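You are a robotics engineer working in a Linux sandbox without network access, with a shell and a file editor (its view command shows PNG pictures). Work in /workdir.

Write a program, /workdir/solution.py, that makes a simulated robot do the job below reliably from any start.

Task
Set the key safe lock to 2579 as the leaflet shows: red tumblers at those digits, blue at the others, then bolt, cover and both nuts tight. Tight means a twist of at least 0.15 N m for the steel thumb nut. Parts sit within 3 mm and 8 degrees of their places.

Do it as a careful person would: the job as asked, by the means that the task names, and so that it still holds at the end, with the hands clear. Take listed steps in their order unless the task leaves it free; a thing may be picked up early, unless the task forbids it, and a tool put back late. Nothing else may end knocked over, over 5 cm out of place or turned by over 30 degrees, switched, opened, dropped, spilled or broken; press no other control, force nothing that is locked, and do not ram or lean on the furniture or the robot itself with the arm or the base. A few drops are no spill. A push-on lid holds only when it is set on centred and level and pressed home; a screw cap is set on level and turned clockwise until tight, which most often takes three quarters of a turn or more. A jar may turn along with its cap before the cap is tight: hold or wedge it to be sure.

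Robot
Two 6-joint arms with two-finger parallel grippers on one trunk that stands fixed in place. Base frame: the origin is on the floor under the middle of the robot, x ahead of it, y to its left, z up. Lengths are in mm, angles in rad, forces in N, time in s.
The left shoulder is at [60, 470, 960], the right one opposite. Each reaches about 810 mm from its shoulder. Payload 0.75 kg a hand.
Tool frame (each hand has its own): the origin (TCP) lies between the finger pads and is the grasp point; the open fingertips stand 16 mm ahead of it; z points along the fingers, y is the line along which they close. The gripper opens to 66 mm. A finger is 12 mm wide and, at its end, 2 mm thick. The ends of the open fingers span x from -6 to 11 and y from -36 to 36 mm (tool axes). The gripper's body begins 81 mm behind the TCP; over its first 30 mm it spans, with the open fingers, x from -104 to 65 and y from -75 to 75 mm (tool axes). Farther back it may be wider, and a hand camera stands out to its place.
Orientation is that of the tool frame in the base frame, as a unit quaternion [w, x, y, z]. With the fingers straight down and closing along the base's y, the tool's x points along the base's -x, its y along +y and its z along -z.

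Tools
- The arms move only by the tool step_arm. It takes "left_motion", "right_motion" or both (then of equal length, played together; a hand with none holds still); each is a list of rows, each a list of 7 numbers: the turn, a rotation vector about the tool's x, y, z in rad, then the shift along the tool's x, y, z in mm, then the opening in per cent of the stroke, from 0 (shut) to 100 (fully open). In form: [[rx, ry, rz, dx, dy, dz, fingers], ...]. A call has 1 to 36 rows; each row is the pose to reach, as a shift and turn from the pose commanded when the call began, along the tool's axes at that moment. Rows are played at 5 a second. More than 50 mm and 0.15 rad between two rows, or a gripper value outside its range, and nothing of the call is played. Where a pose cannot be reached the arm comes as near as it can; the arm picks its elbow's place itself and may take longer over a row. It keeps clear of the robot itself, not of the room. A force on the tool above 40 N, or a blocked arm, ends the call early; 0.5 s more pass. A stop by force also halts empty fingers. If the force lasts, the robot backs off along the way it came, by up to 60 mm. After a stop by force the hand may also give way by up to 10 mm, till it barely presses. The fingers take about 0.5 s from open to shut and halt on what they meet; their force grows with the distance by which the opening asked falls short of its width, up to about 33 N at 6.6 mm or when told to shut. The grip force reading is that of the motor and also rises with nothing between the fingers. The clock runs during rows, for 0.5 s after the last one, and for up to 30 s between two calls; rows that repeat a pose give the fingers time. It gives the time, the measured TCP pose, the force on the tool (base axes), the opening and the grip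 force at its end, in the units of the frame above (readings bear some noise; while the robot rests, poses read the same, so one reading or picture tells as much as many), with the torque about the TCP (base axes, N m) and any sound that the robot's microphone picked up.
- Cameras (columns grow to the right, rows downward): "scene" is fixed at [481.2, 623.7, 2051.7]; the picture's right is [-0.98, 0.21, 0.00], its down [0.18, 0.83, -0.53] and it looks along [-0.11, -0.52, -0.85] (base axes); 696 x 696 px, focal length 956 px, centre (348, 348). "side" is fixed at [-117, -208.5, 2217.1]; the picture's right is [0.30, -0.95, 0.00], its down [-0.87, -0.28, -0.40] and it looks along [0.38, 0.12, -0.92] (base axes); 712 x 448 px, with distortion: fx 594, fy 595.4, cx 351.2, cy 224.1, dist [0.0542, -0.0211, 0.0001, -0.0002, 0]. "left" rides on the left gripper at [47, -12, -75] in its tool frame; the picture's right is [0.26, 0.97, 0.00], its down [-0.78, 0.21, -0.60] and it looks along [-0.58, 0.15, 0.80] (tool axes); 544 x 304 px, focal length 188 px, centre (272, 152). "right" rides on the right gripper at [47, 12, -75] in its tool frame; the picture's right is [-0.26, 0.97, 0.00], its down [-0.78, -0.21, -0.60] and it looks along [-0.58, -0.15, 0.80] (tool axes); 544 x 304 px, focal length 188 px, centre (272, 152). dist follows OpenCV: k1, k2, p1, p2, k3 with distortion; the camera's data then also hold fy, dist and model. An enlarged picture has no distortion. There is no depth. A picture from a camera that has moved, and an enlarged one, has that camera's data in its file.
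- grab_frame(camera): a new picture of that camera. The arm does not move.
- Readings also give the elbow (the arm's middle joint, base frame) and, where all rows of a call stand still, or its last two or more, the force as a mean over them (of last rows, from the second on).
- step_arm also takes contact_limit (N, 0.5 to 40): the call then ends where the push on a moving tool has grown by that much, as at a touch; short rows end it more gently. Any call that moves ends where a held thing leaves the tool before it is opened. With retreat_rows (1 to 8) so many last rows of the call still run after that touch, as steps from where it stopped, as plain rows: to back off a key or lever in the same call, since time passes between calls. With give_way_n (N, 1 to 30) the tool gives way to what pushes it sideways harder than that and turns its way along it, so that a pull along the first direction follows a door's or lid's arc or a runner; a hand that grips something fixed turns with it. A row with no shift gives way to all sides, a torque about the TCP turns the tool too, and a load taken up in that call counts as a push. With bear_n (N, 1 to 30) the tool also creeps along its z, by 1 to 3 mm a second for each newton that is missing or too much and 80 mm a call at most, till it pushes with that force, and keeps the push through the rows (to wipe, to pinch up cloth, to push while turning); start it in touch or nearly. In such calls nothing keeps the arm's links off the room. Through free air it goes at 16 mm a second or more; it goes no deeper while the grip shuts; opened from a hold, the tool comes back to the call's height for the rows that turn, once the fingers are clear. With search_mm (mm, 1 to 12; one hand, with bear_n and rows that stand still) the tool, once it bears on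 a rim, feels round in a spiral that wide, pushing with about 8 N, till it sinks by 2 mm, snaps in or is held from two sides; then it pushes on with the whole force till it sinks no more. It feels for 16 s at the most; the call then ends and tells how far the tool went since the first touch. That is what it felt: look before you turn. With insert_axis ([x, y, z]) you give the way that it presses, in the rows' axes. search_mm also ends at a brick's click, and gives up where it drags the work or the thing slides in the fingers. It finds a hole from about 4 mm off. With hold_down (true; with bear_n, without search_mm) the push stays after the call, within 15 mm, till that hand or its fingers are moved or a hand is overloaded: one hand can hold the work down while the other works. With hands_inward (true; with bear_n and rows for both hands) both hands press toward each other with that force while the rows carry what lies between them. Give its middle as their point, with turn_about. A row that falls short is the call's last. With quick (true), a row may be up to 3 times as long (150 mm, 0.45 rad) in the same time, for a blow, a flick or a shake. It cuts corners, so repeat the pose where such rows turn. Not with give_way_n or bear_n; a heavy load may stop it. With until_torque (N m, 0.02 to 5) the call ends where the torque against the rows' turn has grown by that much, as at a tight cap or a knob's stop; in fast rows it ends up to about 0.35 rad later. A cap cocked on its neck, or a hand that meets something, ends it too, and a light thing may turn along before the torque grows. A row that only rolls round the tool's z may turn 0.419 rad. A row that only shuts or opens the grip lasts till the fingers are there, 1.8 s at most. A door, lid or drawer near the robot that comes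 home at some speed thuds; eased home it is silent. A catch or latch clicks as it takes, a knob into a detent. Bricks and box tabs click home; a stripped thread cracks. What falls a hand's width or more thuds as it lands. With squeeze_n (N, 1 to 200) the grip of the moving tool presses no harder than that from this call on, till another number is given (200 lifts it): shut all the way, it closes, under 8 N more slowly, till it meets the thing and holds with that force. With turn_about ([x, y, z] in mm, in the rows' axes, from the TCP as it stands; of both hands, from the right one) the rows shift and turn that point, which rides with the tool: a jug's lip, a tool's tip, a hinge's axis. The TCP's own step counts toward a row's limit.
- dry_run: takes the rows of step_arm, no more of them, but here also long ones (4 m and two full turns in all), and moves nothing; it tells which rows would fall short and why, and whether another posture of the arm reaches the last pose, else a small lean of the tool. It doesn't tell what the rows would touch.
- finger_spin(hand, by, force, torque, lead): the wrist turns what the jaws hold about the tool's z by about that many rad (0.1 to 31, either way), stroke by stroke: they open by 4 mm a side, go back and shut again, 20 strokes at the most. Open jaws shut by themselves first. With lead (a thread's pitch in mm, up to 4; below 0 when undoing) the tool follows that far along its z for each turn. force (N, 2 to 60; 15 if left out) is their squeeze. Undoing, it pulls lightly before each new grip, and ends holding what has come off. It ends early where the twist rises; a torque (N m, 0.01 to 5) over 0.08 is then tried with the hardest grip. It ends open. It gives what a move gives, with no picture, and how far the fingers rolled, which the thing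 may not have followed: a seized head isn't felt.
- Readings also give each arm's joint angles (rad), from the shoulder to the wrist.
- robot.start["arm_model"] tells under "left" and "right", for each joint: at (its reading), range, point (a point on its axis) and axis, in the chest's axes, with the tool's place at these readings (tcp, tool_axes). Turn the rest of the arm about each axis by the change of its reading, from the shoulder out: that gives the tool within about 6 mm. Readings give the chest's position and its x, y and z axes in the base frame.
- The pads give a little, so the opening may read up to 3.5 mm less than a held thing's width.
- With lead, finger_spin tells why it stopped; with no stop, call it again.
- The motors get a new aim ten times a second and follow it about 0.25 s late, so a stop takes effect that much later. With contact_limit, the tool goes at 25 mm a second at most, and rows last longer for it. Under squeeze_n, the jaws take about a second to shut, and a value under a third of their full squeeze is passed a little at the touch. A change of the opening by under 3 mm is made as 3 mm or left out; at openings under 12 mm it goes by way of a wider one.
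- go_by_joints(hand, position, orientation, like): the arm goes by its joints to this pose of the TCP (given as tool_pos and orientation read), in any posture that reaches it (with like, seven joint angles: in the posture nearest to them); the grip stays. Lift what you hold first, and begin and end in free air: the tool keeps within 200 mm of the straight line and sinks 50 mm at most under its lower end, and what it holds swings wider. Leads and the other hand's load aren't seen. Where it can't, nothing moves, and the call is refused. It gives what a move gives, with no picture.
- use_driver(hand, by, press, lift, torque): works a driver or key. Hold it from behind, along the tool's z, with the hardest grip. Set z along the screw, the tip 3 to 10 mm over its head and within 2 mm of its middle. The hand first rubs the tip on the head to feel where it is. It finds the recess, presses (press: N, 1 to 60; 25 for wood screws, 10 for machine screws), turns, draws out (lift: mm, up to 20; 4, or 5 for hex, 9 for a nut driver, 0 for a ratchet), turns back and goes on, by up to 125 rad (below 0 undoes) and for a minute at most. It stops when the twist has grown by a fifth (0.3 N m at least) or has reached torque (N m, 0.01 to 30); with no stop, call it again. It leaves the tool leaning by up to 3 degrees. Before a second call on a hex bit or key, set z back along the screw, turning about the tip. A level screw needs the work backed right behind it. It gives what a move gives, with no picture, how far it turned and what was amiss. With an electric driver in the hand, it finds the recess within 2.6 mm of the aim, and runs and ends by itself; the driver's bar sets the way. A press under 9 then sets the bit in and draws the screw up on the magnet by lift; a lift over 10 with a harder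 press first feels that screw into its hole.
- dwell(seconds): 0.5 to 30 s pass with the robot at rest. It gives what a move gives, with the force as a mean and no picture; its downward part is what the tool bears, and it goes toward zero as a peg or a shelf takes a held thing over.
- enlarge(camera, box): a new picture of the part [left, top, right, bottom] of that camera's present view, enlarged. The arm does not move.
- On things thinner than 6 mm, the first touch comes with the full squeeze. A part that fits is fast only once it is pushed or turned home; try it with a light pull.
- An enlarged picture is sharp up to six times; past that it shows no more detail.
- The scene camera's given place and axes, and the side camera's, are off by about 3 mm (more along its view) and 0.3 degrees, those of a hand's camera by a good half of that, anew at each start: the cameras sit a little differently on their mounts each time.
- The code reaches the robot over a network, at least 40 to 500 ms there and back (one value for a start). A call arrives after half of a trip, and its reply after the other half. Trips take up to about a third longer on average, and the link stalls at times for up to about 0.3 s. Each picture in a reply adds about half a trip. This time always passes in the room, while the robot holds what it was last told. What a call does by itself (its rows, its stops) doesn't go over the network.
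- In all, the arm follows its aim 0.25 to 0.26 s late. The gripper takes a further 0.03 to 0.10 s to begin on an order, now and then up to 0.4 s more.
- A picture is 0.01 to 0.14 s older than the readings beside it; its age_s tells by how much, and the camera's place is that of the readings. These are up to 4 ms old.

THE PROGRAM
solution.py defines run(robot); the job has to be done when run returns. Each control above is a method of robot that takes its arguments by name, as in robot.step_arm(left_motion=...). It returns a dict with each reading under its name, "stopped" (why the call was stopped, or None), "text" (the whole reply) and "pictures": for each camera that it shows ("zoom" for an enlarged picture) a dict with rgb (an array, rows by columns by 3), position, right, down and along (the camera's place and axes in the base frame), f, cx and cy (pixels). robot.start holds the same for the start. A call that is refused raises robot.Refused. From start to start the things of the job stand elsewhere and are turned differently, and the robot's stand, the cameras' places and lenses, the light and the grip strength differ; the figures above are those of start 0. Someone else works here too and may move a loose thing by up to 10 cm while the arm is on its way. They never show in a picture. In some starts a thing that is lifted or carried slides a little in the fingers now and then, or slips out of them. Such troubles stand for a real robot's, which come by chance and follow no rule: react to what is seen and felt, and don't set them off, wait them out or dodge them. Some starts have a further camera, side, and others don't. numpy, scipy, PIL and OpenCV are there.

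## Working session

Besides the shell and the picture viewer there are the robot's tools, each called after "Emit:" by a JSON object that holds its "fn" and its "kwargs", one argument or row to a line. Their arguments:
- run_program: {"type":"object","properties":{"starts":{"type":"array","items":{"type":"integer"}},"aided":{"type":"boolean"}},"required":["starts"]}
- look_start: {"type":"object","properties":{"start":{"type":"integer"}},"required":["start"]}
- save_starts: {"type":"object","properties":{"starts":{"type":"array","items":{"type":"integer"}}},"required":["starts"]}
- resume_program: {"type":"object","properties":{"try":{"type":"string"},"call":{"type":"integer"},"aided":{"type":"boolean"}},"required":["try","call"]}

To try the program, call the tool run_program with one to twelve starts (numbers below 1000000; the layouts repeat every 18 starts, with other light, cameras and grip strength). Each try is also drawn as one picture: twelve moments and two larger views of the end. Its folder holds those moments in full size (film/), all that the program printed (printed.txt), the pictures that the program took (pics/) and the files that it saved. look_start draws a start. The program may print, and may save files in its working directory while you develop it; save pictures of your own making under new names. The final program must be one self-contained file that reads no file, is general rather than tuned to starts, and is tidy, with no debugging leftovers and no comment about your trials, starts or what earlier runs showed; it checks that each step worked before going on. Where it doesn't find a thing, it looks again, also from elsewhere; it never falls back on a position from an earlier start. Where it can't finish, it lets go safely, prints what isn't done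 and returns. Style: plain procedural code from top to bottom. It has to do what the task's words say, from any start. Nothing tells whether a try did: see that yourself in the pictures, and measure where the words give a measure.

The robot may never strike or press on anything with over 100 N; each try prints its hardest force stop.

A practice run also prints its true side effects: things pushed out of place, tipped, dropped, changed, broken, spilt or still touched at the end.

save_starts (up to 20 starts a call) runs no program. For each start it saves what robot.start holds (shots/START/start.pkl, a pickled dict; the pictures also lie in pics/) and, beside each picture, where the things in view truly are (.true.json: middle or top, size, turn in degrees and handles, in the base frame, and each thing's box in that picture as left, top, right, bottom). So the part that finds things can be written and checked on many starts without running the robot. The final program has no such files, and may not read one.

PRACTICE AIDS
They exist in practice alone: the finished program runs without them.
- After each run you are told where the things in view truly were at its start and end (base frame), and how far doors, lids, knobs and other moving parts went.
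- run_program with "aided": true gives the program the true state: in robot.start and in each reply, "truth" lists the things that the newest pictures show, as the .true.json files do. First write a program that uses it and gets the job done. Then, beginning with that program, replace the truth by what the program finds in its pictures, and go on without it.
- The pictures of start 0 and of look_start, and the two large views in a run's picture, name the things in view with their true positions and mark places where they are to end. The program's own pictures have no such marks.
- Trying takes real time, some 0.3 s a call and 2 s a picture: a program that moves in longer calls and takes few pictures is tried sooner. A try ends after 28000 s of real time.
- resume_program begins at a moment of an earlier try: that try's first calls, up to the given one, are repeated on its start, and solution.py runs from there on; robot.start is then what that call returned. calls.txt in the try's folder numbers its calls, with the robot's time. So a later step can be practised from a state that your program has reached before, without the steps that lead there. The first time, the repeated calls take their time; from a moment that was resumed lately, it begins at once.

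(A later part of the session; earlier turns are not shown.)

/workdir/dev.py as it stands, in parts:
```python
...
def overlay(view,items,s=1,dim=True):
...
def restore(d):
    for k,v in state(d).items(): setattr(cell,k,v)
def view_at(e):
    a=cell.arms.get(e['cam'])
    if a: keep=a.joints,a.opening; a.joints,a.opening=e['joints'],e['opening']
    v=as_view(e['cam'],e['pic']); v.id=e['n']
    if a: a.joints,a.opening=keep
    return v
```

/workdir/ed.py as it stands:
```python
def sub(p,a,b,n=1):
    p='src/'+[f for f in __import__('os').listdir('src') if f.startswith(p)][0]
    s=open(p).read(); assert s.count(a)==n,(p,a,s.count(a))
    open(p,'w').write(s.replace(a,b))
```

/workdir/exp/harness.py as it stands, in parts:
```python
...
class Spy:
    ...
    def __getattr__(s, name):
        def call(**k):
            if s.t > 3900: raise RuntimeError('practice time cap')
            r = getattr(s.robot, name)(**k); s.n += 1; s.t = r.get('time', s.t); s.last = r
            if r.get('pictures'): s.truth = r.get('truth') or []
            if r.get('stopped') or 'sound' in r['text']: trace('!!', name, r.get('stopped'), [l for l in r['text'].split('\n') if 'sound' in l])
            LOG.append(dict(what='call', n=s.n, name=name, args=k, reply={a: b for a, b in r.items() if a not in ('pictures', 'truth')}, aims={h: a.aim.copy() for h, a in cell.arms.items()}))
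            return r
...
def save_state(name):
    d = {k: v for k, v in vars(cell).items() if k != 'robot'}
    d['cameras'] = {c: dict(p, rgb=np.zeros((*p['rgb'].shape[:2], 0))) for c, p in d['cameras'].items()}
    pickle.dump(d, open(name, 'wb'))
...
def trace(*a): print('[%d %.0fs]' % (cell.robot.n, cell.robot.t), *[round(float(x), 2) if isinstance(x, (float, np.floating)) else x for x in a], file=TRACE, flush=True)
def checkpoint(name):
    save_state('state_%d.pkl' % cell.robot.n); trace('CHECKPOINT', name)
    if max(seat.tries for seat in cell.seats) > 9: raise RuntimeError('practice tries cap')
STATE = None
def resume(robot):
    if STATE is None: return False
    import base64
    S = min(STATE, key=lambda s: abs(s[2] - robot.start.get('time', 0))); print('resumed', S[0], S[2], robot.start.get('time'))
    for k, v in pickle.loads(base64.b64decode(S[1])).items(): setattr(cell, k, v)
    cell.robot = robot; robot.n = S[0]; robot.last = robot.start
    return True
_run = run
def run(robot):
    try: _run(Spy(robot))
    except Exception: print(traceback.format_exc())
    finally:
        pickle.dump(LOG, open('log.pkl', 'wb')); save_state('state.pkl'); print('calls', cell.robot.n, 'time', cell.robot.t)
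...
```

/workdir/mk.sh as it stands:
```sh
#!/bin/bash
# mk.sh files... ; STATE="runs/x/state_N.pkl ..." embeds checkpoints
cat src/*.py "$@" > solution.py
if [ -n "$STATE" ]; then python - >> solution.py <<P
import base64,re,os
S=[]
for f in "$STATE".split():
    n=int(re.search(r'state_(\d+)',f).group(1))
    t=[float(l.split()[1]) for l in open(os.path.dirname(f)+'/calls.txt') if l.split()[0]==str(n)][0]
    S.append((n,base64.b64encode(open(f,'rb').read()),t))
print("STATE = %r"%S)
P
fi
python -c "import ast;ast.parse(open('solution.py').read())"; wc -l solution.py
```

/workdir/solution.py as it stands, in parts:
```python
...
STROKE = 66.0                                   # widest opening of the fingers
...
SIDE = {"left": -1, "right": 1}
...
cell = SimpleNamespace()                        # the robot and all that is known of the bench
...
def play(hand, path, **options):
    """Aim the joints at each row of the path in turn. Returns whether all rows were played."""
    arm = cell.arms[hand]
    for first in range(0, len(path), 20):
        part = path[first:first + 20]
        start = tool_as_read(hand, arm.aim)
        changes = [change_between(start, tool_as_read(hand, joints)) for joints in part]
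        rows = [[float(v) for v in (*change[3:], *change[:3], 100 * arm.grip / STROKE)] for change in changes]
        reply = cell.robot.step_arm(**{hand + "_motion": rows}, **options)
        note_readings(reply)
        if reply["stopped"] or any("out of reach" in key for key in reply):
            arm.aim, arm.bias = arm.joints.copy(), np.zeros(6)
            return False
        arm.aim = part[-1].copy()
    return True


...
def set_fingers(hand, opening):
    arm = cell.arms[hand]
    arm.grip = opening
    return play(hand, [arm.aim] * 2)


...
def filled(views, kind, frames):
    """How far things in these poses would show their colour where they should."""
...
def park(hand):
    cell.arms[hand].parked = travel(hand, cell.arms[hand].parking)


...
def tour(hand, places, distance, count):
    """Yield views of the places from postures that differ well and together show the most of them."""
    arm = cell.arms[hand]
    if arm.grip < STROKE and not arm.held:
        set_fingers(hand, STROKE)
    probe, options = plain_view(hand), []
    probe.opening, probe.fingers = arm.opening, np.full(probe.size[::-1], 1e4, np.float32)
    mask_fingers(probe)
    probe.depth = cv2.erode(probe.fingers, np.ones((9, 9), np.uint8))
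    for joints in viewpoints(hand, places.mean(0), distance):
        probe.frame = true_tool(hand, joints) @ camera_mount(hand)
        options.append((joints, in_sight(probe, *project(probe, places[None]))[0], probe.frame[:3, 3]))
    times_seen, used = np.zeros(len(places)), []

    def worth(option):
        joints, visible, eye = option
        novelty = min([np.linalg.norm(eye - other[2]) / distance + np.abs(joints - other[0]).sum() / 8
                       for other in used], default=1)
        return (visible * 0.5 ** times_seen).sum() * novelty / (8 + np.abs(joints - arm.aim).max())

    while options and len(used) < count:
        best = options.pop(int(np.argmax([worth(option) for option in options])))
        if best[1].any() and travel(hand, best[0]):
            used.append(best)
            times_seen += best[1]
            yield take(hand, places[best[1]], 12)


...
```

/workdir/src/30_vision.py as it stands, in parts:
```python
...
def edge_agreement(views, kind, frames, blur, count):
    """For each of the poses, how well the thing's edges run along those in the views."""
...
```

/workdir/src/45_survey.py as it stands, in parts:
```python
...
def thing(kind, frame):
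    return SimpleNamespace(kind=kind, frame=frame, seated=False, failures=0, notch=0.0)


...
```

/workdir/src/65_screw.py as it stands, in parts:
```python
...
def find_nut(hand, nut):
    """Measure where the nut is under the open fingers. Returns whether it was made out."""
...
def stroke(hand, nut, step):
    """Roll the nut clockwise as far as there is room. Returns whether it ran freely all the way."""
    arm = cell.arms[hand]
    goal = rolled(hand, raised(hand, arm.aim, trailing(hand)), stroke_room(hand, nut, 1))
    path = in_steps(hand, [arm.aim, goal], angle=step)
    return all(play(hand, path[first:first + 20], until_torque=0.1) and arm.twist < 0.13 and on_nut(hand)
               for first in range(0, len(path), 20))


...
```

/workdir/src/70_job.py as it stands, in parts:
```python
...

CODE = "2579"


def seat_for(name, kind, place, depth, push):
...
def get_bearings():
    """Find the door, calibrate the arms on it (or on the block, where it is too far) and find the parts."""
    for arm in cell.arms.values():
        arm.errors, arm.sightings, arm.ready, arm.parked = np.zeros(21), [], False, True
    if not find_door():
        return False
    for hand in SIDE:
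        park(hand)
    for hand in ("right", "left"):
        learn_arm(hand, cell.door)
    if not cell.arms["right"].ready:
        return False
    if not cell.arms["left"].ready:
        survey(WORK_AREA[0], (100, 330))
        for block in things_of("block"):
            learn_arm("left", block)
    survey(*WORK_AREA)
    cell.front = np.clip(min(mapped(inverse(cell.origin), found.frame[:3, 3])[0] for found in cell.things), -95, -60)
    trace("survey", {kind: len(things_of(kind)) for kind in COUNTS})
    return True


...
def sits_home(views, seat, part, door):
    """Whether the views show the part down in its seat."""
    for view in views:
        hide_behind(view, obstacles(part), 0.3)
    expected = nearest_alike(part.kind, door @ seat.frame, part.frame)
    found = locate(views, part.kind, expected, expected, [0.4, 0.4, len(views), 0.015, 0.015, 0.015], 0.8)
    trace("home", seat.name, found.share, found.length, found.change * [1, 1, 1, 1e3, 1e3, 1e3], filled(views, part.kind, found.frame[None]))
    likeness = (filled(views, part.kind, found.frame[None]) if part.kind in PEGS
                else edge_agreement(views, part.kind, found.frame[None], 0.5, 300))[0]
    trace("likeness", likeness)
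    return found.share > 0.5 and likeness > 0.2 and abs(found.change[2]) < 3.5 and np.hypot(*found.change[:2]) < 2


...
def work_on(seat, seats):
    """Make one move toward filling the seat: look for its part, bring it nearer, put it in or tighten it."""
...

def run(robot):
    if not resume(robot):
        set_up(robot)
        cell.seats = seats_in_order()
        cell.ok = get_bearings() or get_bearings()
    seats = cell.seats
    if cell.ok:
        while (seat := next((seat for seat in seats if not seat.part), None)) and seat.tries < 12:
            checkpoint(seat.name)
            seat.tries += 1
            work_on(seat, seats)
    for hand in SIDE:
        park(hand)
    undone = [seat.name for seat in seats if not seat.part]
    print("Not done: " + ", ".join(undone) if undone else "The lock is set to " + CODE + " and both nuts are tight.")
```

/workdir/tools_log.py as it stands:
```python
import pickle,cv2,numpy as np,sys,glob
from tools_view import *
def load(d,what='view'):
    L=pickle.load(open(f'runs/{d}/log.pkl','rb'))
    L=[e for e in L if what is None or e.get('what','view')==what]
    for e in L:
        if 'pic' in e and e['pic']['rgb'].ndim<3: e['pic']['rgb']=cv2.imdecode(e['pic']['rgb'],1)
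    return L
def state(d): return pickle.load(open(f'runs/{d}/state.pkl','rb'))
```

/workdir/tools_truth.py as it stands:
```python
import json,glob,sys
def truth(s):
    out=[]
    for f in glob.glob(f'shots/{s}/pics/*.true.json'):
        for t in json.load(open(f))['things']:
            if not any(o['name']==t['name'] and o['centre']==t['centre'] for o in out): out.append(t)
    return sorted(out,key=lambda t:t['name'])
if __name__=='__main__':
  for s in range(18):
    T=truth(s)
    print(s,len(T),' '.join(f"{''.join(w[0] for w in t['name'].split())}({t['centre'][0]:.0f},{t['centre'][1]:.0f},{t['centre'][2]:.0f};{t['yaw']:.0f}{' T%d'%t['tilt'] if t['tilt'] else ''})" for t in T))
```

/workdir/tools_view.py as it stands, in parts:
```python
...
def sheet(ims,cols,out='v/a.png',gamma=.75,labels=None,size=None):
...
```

```bash
cd /workdir; python - <<'E'
from ed import sub
sub('65','arm.twist < 0.13 and','arm.twist < 0.14 and')
sub('20','''        reply = cell.robot.step_arm(**{hand + "_motion": rows}, **options)
''','''        try:
            reply = cell.robot.step_arm(**{hand + "_motion": rows}, **options)
        except cell.robot.Refused:
            return False
''')
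s=open('src/70_job.py').read()
s=s[:s.index('def run(robot):')]+'''def fill_seats(seats):
    """Fill the seats in their order. Nothing is put on over a seat that could not be filled."""
    while seat := next((seat for seat in seats if not seat.part), None):
        if seat.tries == MOST_TRIES:
            return
        checkpoint(seat.name)
        seat.tries += 1
        work_on(seat, seats)


def run(robot):
    set_up(robot)
    seats = seats_in_order()
    if get_bearings() or get_bearings():
        fill_seats(seats)
    for hand in SIDE:
        set_fingers(hand, STROKE)
        park(hand)
    undone = [seat.name for seat in seats if not seat.part]
    print("Not done: " + ", ".join(undone) if undone else "The lock is set to " + CODE + " and both nuts are tight.")
'''
s=s.replace('CODE = "2579"\n','CODE = "2579"\nMOST_TRIES = 15                                 # moves for one seat\n')
s=s.replace('''        set_fingers(hand, STROKE)
        park(hand)
    undone''','''        park(hand)
    undone''')
open('src/70_job.py','w').write(s)
h=open('exp/harness.py').read()
a=h.index('def checkpoint(name):'); b=h.index('_run = run')
h=h[:a]+'''def checkpoint(name):
    save_state('state_%d.pkl' % cell.robot.n); trace('CHECKPOINT', name)
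STATE = None
_set_up, _seats_in_order, _get_bearings = set_up, seats_in_order, get_bearings
def set_up(robot):
    if STATE is None: return _set_up(robot)
    import base64
    S = min(STATE, key=lambda s: abs(s[2] - robot.start.get('time', 0))); print('resumed', S[0], S[2], robot.start.get('time'))
    for k, v in pickle.loads(base64.b64decode(S[1])).items(): setattr(cell, k, v)
    cell.robot = robot; robot.n = S[0]; robot.last = robot.start
    for seat in cell.seats: vars(seat).setdefault('turns', 0.0); vars(seat).setdefault('twist', 0.0)
def seats_in_order():
    if STATE is None: cell.seats = _seats_in_order()
    return cell.seats
def get_bearings(): return STATE is not None or _get_bearings()
'''+h[b:]
h=h.replace("s.t > 3900","s.t > 4300").replace("            r = getattr(s.robot, name)(**k); s.n += 1;","            try: r = getattr(s.robot, name)(**k)\n            except s.Refused as e: trace('!! REFUSED', name, e); raise\n            s.n += 1;")
open('exp/harness.py','w').write(h)
E
cat > mkfinal.py <<'E'
import glob,re,ast,sys
out=[]
for f in sorted(glob.glob('src/*.py')):
    for l in open(f):
        if re.match(r'\s*(trace|checkpoint)\(',l): continue
        out.append(l)
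s=''.join(out)
t=ast.parse(s)
assert not re.search(r'\b(trace|tell|checkpoint|resume)\b',s)
open(sys.argv[1] if len(sys.argv)>1 else 'solution.py','w').write(s)
import builtins
defined={n.name for n in ast.walk(t) if isinstance(n,ast.FunctionDef)}|{n.id for n in ast.walk(t) if isinstance(n,ast.Name) and isinstance(n.ctx,ast.Store)}|{a.arg for n in ast.walk(t) if isinstance(n,ast.arguments) for a in n.args+n.kwonlyargs+[x for x in (n.vararg,n.kwarg) if x]}|{(a.asname or a.name) for n in ast.walk(t) if isinstance(n,(ast.Import,ast.ImportFrom)) for a in n.names}
used={n.id for n in ast.walk(t) if isinstance(n,ast.Name) and isinstance(n.ctx,ast.Load)}
print('lines',s.count('\n'),'undefined',used-defined-set(dir(builtins)),'unused',defined-used,'long',[i+1 for i,l in enumerate(s.split('\n')) if len(l)>120])
E
python mkfinal.py v/final.py; sed -n 1,25p exp/harness.py; ./mk.sh exp/harness.py; df -h /workdir | tail -1; du -sh runs
```

```text
lines 1754 undefined set() unused {'_', 'run', 'attempt'} long [1040]


# ======== practice harness
import pickle, time as _time, traceback
np.set_printoptions(precision=2, suppress=True, linewidth=170, legacy='1.25')
LOG = []
class Spy:
    def __init__(s, robot): s.robot, s.start, s.Refused, s.n, s.truth, s.t = robot, robot.start, robot.Refused, 0, {}, 0
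    def __getattr__(s, name):
        def call(**k):
            if s.t > 4300: raise RuntimeError('practice time cap')
            try: r = getattr(s.robot, name)(**k)
            except s.Refused as e: trace('!! REFUSED', name, e); raise
            s.n += 1; s.t = r.get('time', s.t); s.last = r
            if r.get('pictures'): s.truth = r.get('truth') or []
            if r.get('stopped') or 'sound' in r['text']: trace('!!', name, r.get('stopped'), [l for l in r['text'].split('\n') if 'sound' in l])
            LOG.append(dict(what='call', n=s.n, name=name, args=k, reply={a: b for a, b in r.items() if a not in ('pictures', 'truth')}, aims={h: a.aim.copy() for h, a in cell.arms.items()}))
            return r
        return call
_as_view = as_view
def as_view(camera, picture):
    v = _as_view(camera, picture); q = dict(picture); q['rgb'] = cv2.imencode('.png', picture['rgb'])[1]; a = cell.arms.get(camera)
    v.id = cell.robot.n
    LOG.append(dict(what='view', n=v.id, tag=traceback.extract_stack()[-3].name + '/' + traceback.extract_stack()[-4].name, cam=camera, pic=q, frame=v.frame, truth=cell.robot.truth, joints=a and a.joints.copy(), opening=a and a.opening, errors=a and a.errors.copy(),
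                    things=[dict(vars(t)) for t in getattr(cell, 'things', [])], held=a and a.held and (a.held.kind, a.hold.copy())))
1839 solution.py
/dev/vda        252G  3.5G   78G   5% /
2.0G	runs
```

```bash
cd /workdir; cat > t53.py <<'E'
from dev import *
import dev,time
d='022_start40'; A=load(d,None); restore(d); ims=[];lab=[]
for e in A:
    if e['what']=='view' and e['n'] in (898,938,969,975,986,1032):
        cell.arms[e['cam']].errors=e['errors']; v=view_at(e)
        f=[f for f in A if f['what']=='fit' and f['n']==e['n']][0]
        dev.close_view=lambda *a:v
        nut=thing('nut',f['expected']); t=time.time(); ok=find_nut(e['cam'],nut); print(e['n'],ok,(nut.frame-f['expected'])[:3,3],round(time.time()-t,1))
        ims.append(overlay(v,[('nut',nut.frame)],dim=False)); lab.append('%d %s'%(e['n'],ok))
sheet(ims,3,labels=lab)
V=[e for e in A if e['what']=='view' and 1486<e['n']<=1496]; f=[f for f in A if f['what']=='fit' and f['kind']=='nut'][-1]
vs=[view_at(e) for e in V]; print(len(vs),edge_agreement(vs,'nut',f['frame'][None],0.5,300))
E
python t53.py
```

```text
nut 0.8658267020335985 102.54682020092682 [ 0.01 -0.72  0.89] 965.9975324760903 [0.37]
898 True [ 0.01 -0.72  0.89] 0.1
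nut 0.8050429455601867 95.34771103557563 [-0.61  0.08 -0.83] 962.6820016879345 [0.36]
938 True [-0.61  0.08 -0.83] 0.1
nut 0.3321561982516272 32.257798567234914 [-2.14 -4.12 -0.12] 960.8026953030052 [-0.03]
nut 0.7842003734815756 47.58839671762768 [ 22.06 -22.24   0.13] 961.0519494189829 [0.4]
969 True [ 22.06 -22.24   0.13] 0.2
nut 0.6569368730241704 78.9620613523523 [-2.75 -0.58 -0.19] 960.7306165741476 [0.06]
nut 0.720909693088982 87.91971440546294 [ 21.08 -20.9   -0.36] 960.5641438420499 [0.4]
975 True [ 21.08 -20.9   -0.36] 0.2
nut 0.771581659323426 92.74205912872323 [-1.12 -0.89 -0.44] 960.0273020480793 [0.07]
nut 0.8172023507219037 101.10093958202468 [ 24.49 -23.    -0.32] 960.14151632446 [0.39]
986 True [ 24.49 -23.    -0.32] 0.2
nut 0.32515004891462407 36.79403395954331 [-1.   -8.34  0.4 ] 957.7413350772658 [0.05]
nut 0.6288849949276031 61.20720087093943 [13.5  -9.28  0.33] 957.6773657616314 [0.12]
1032 False [0. 0. 0.] 0.2
3 [0.54]
```

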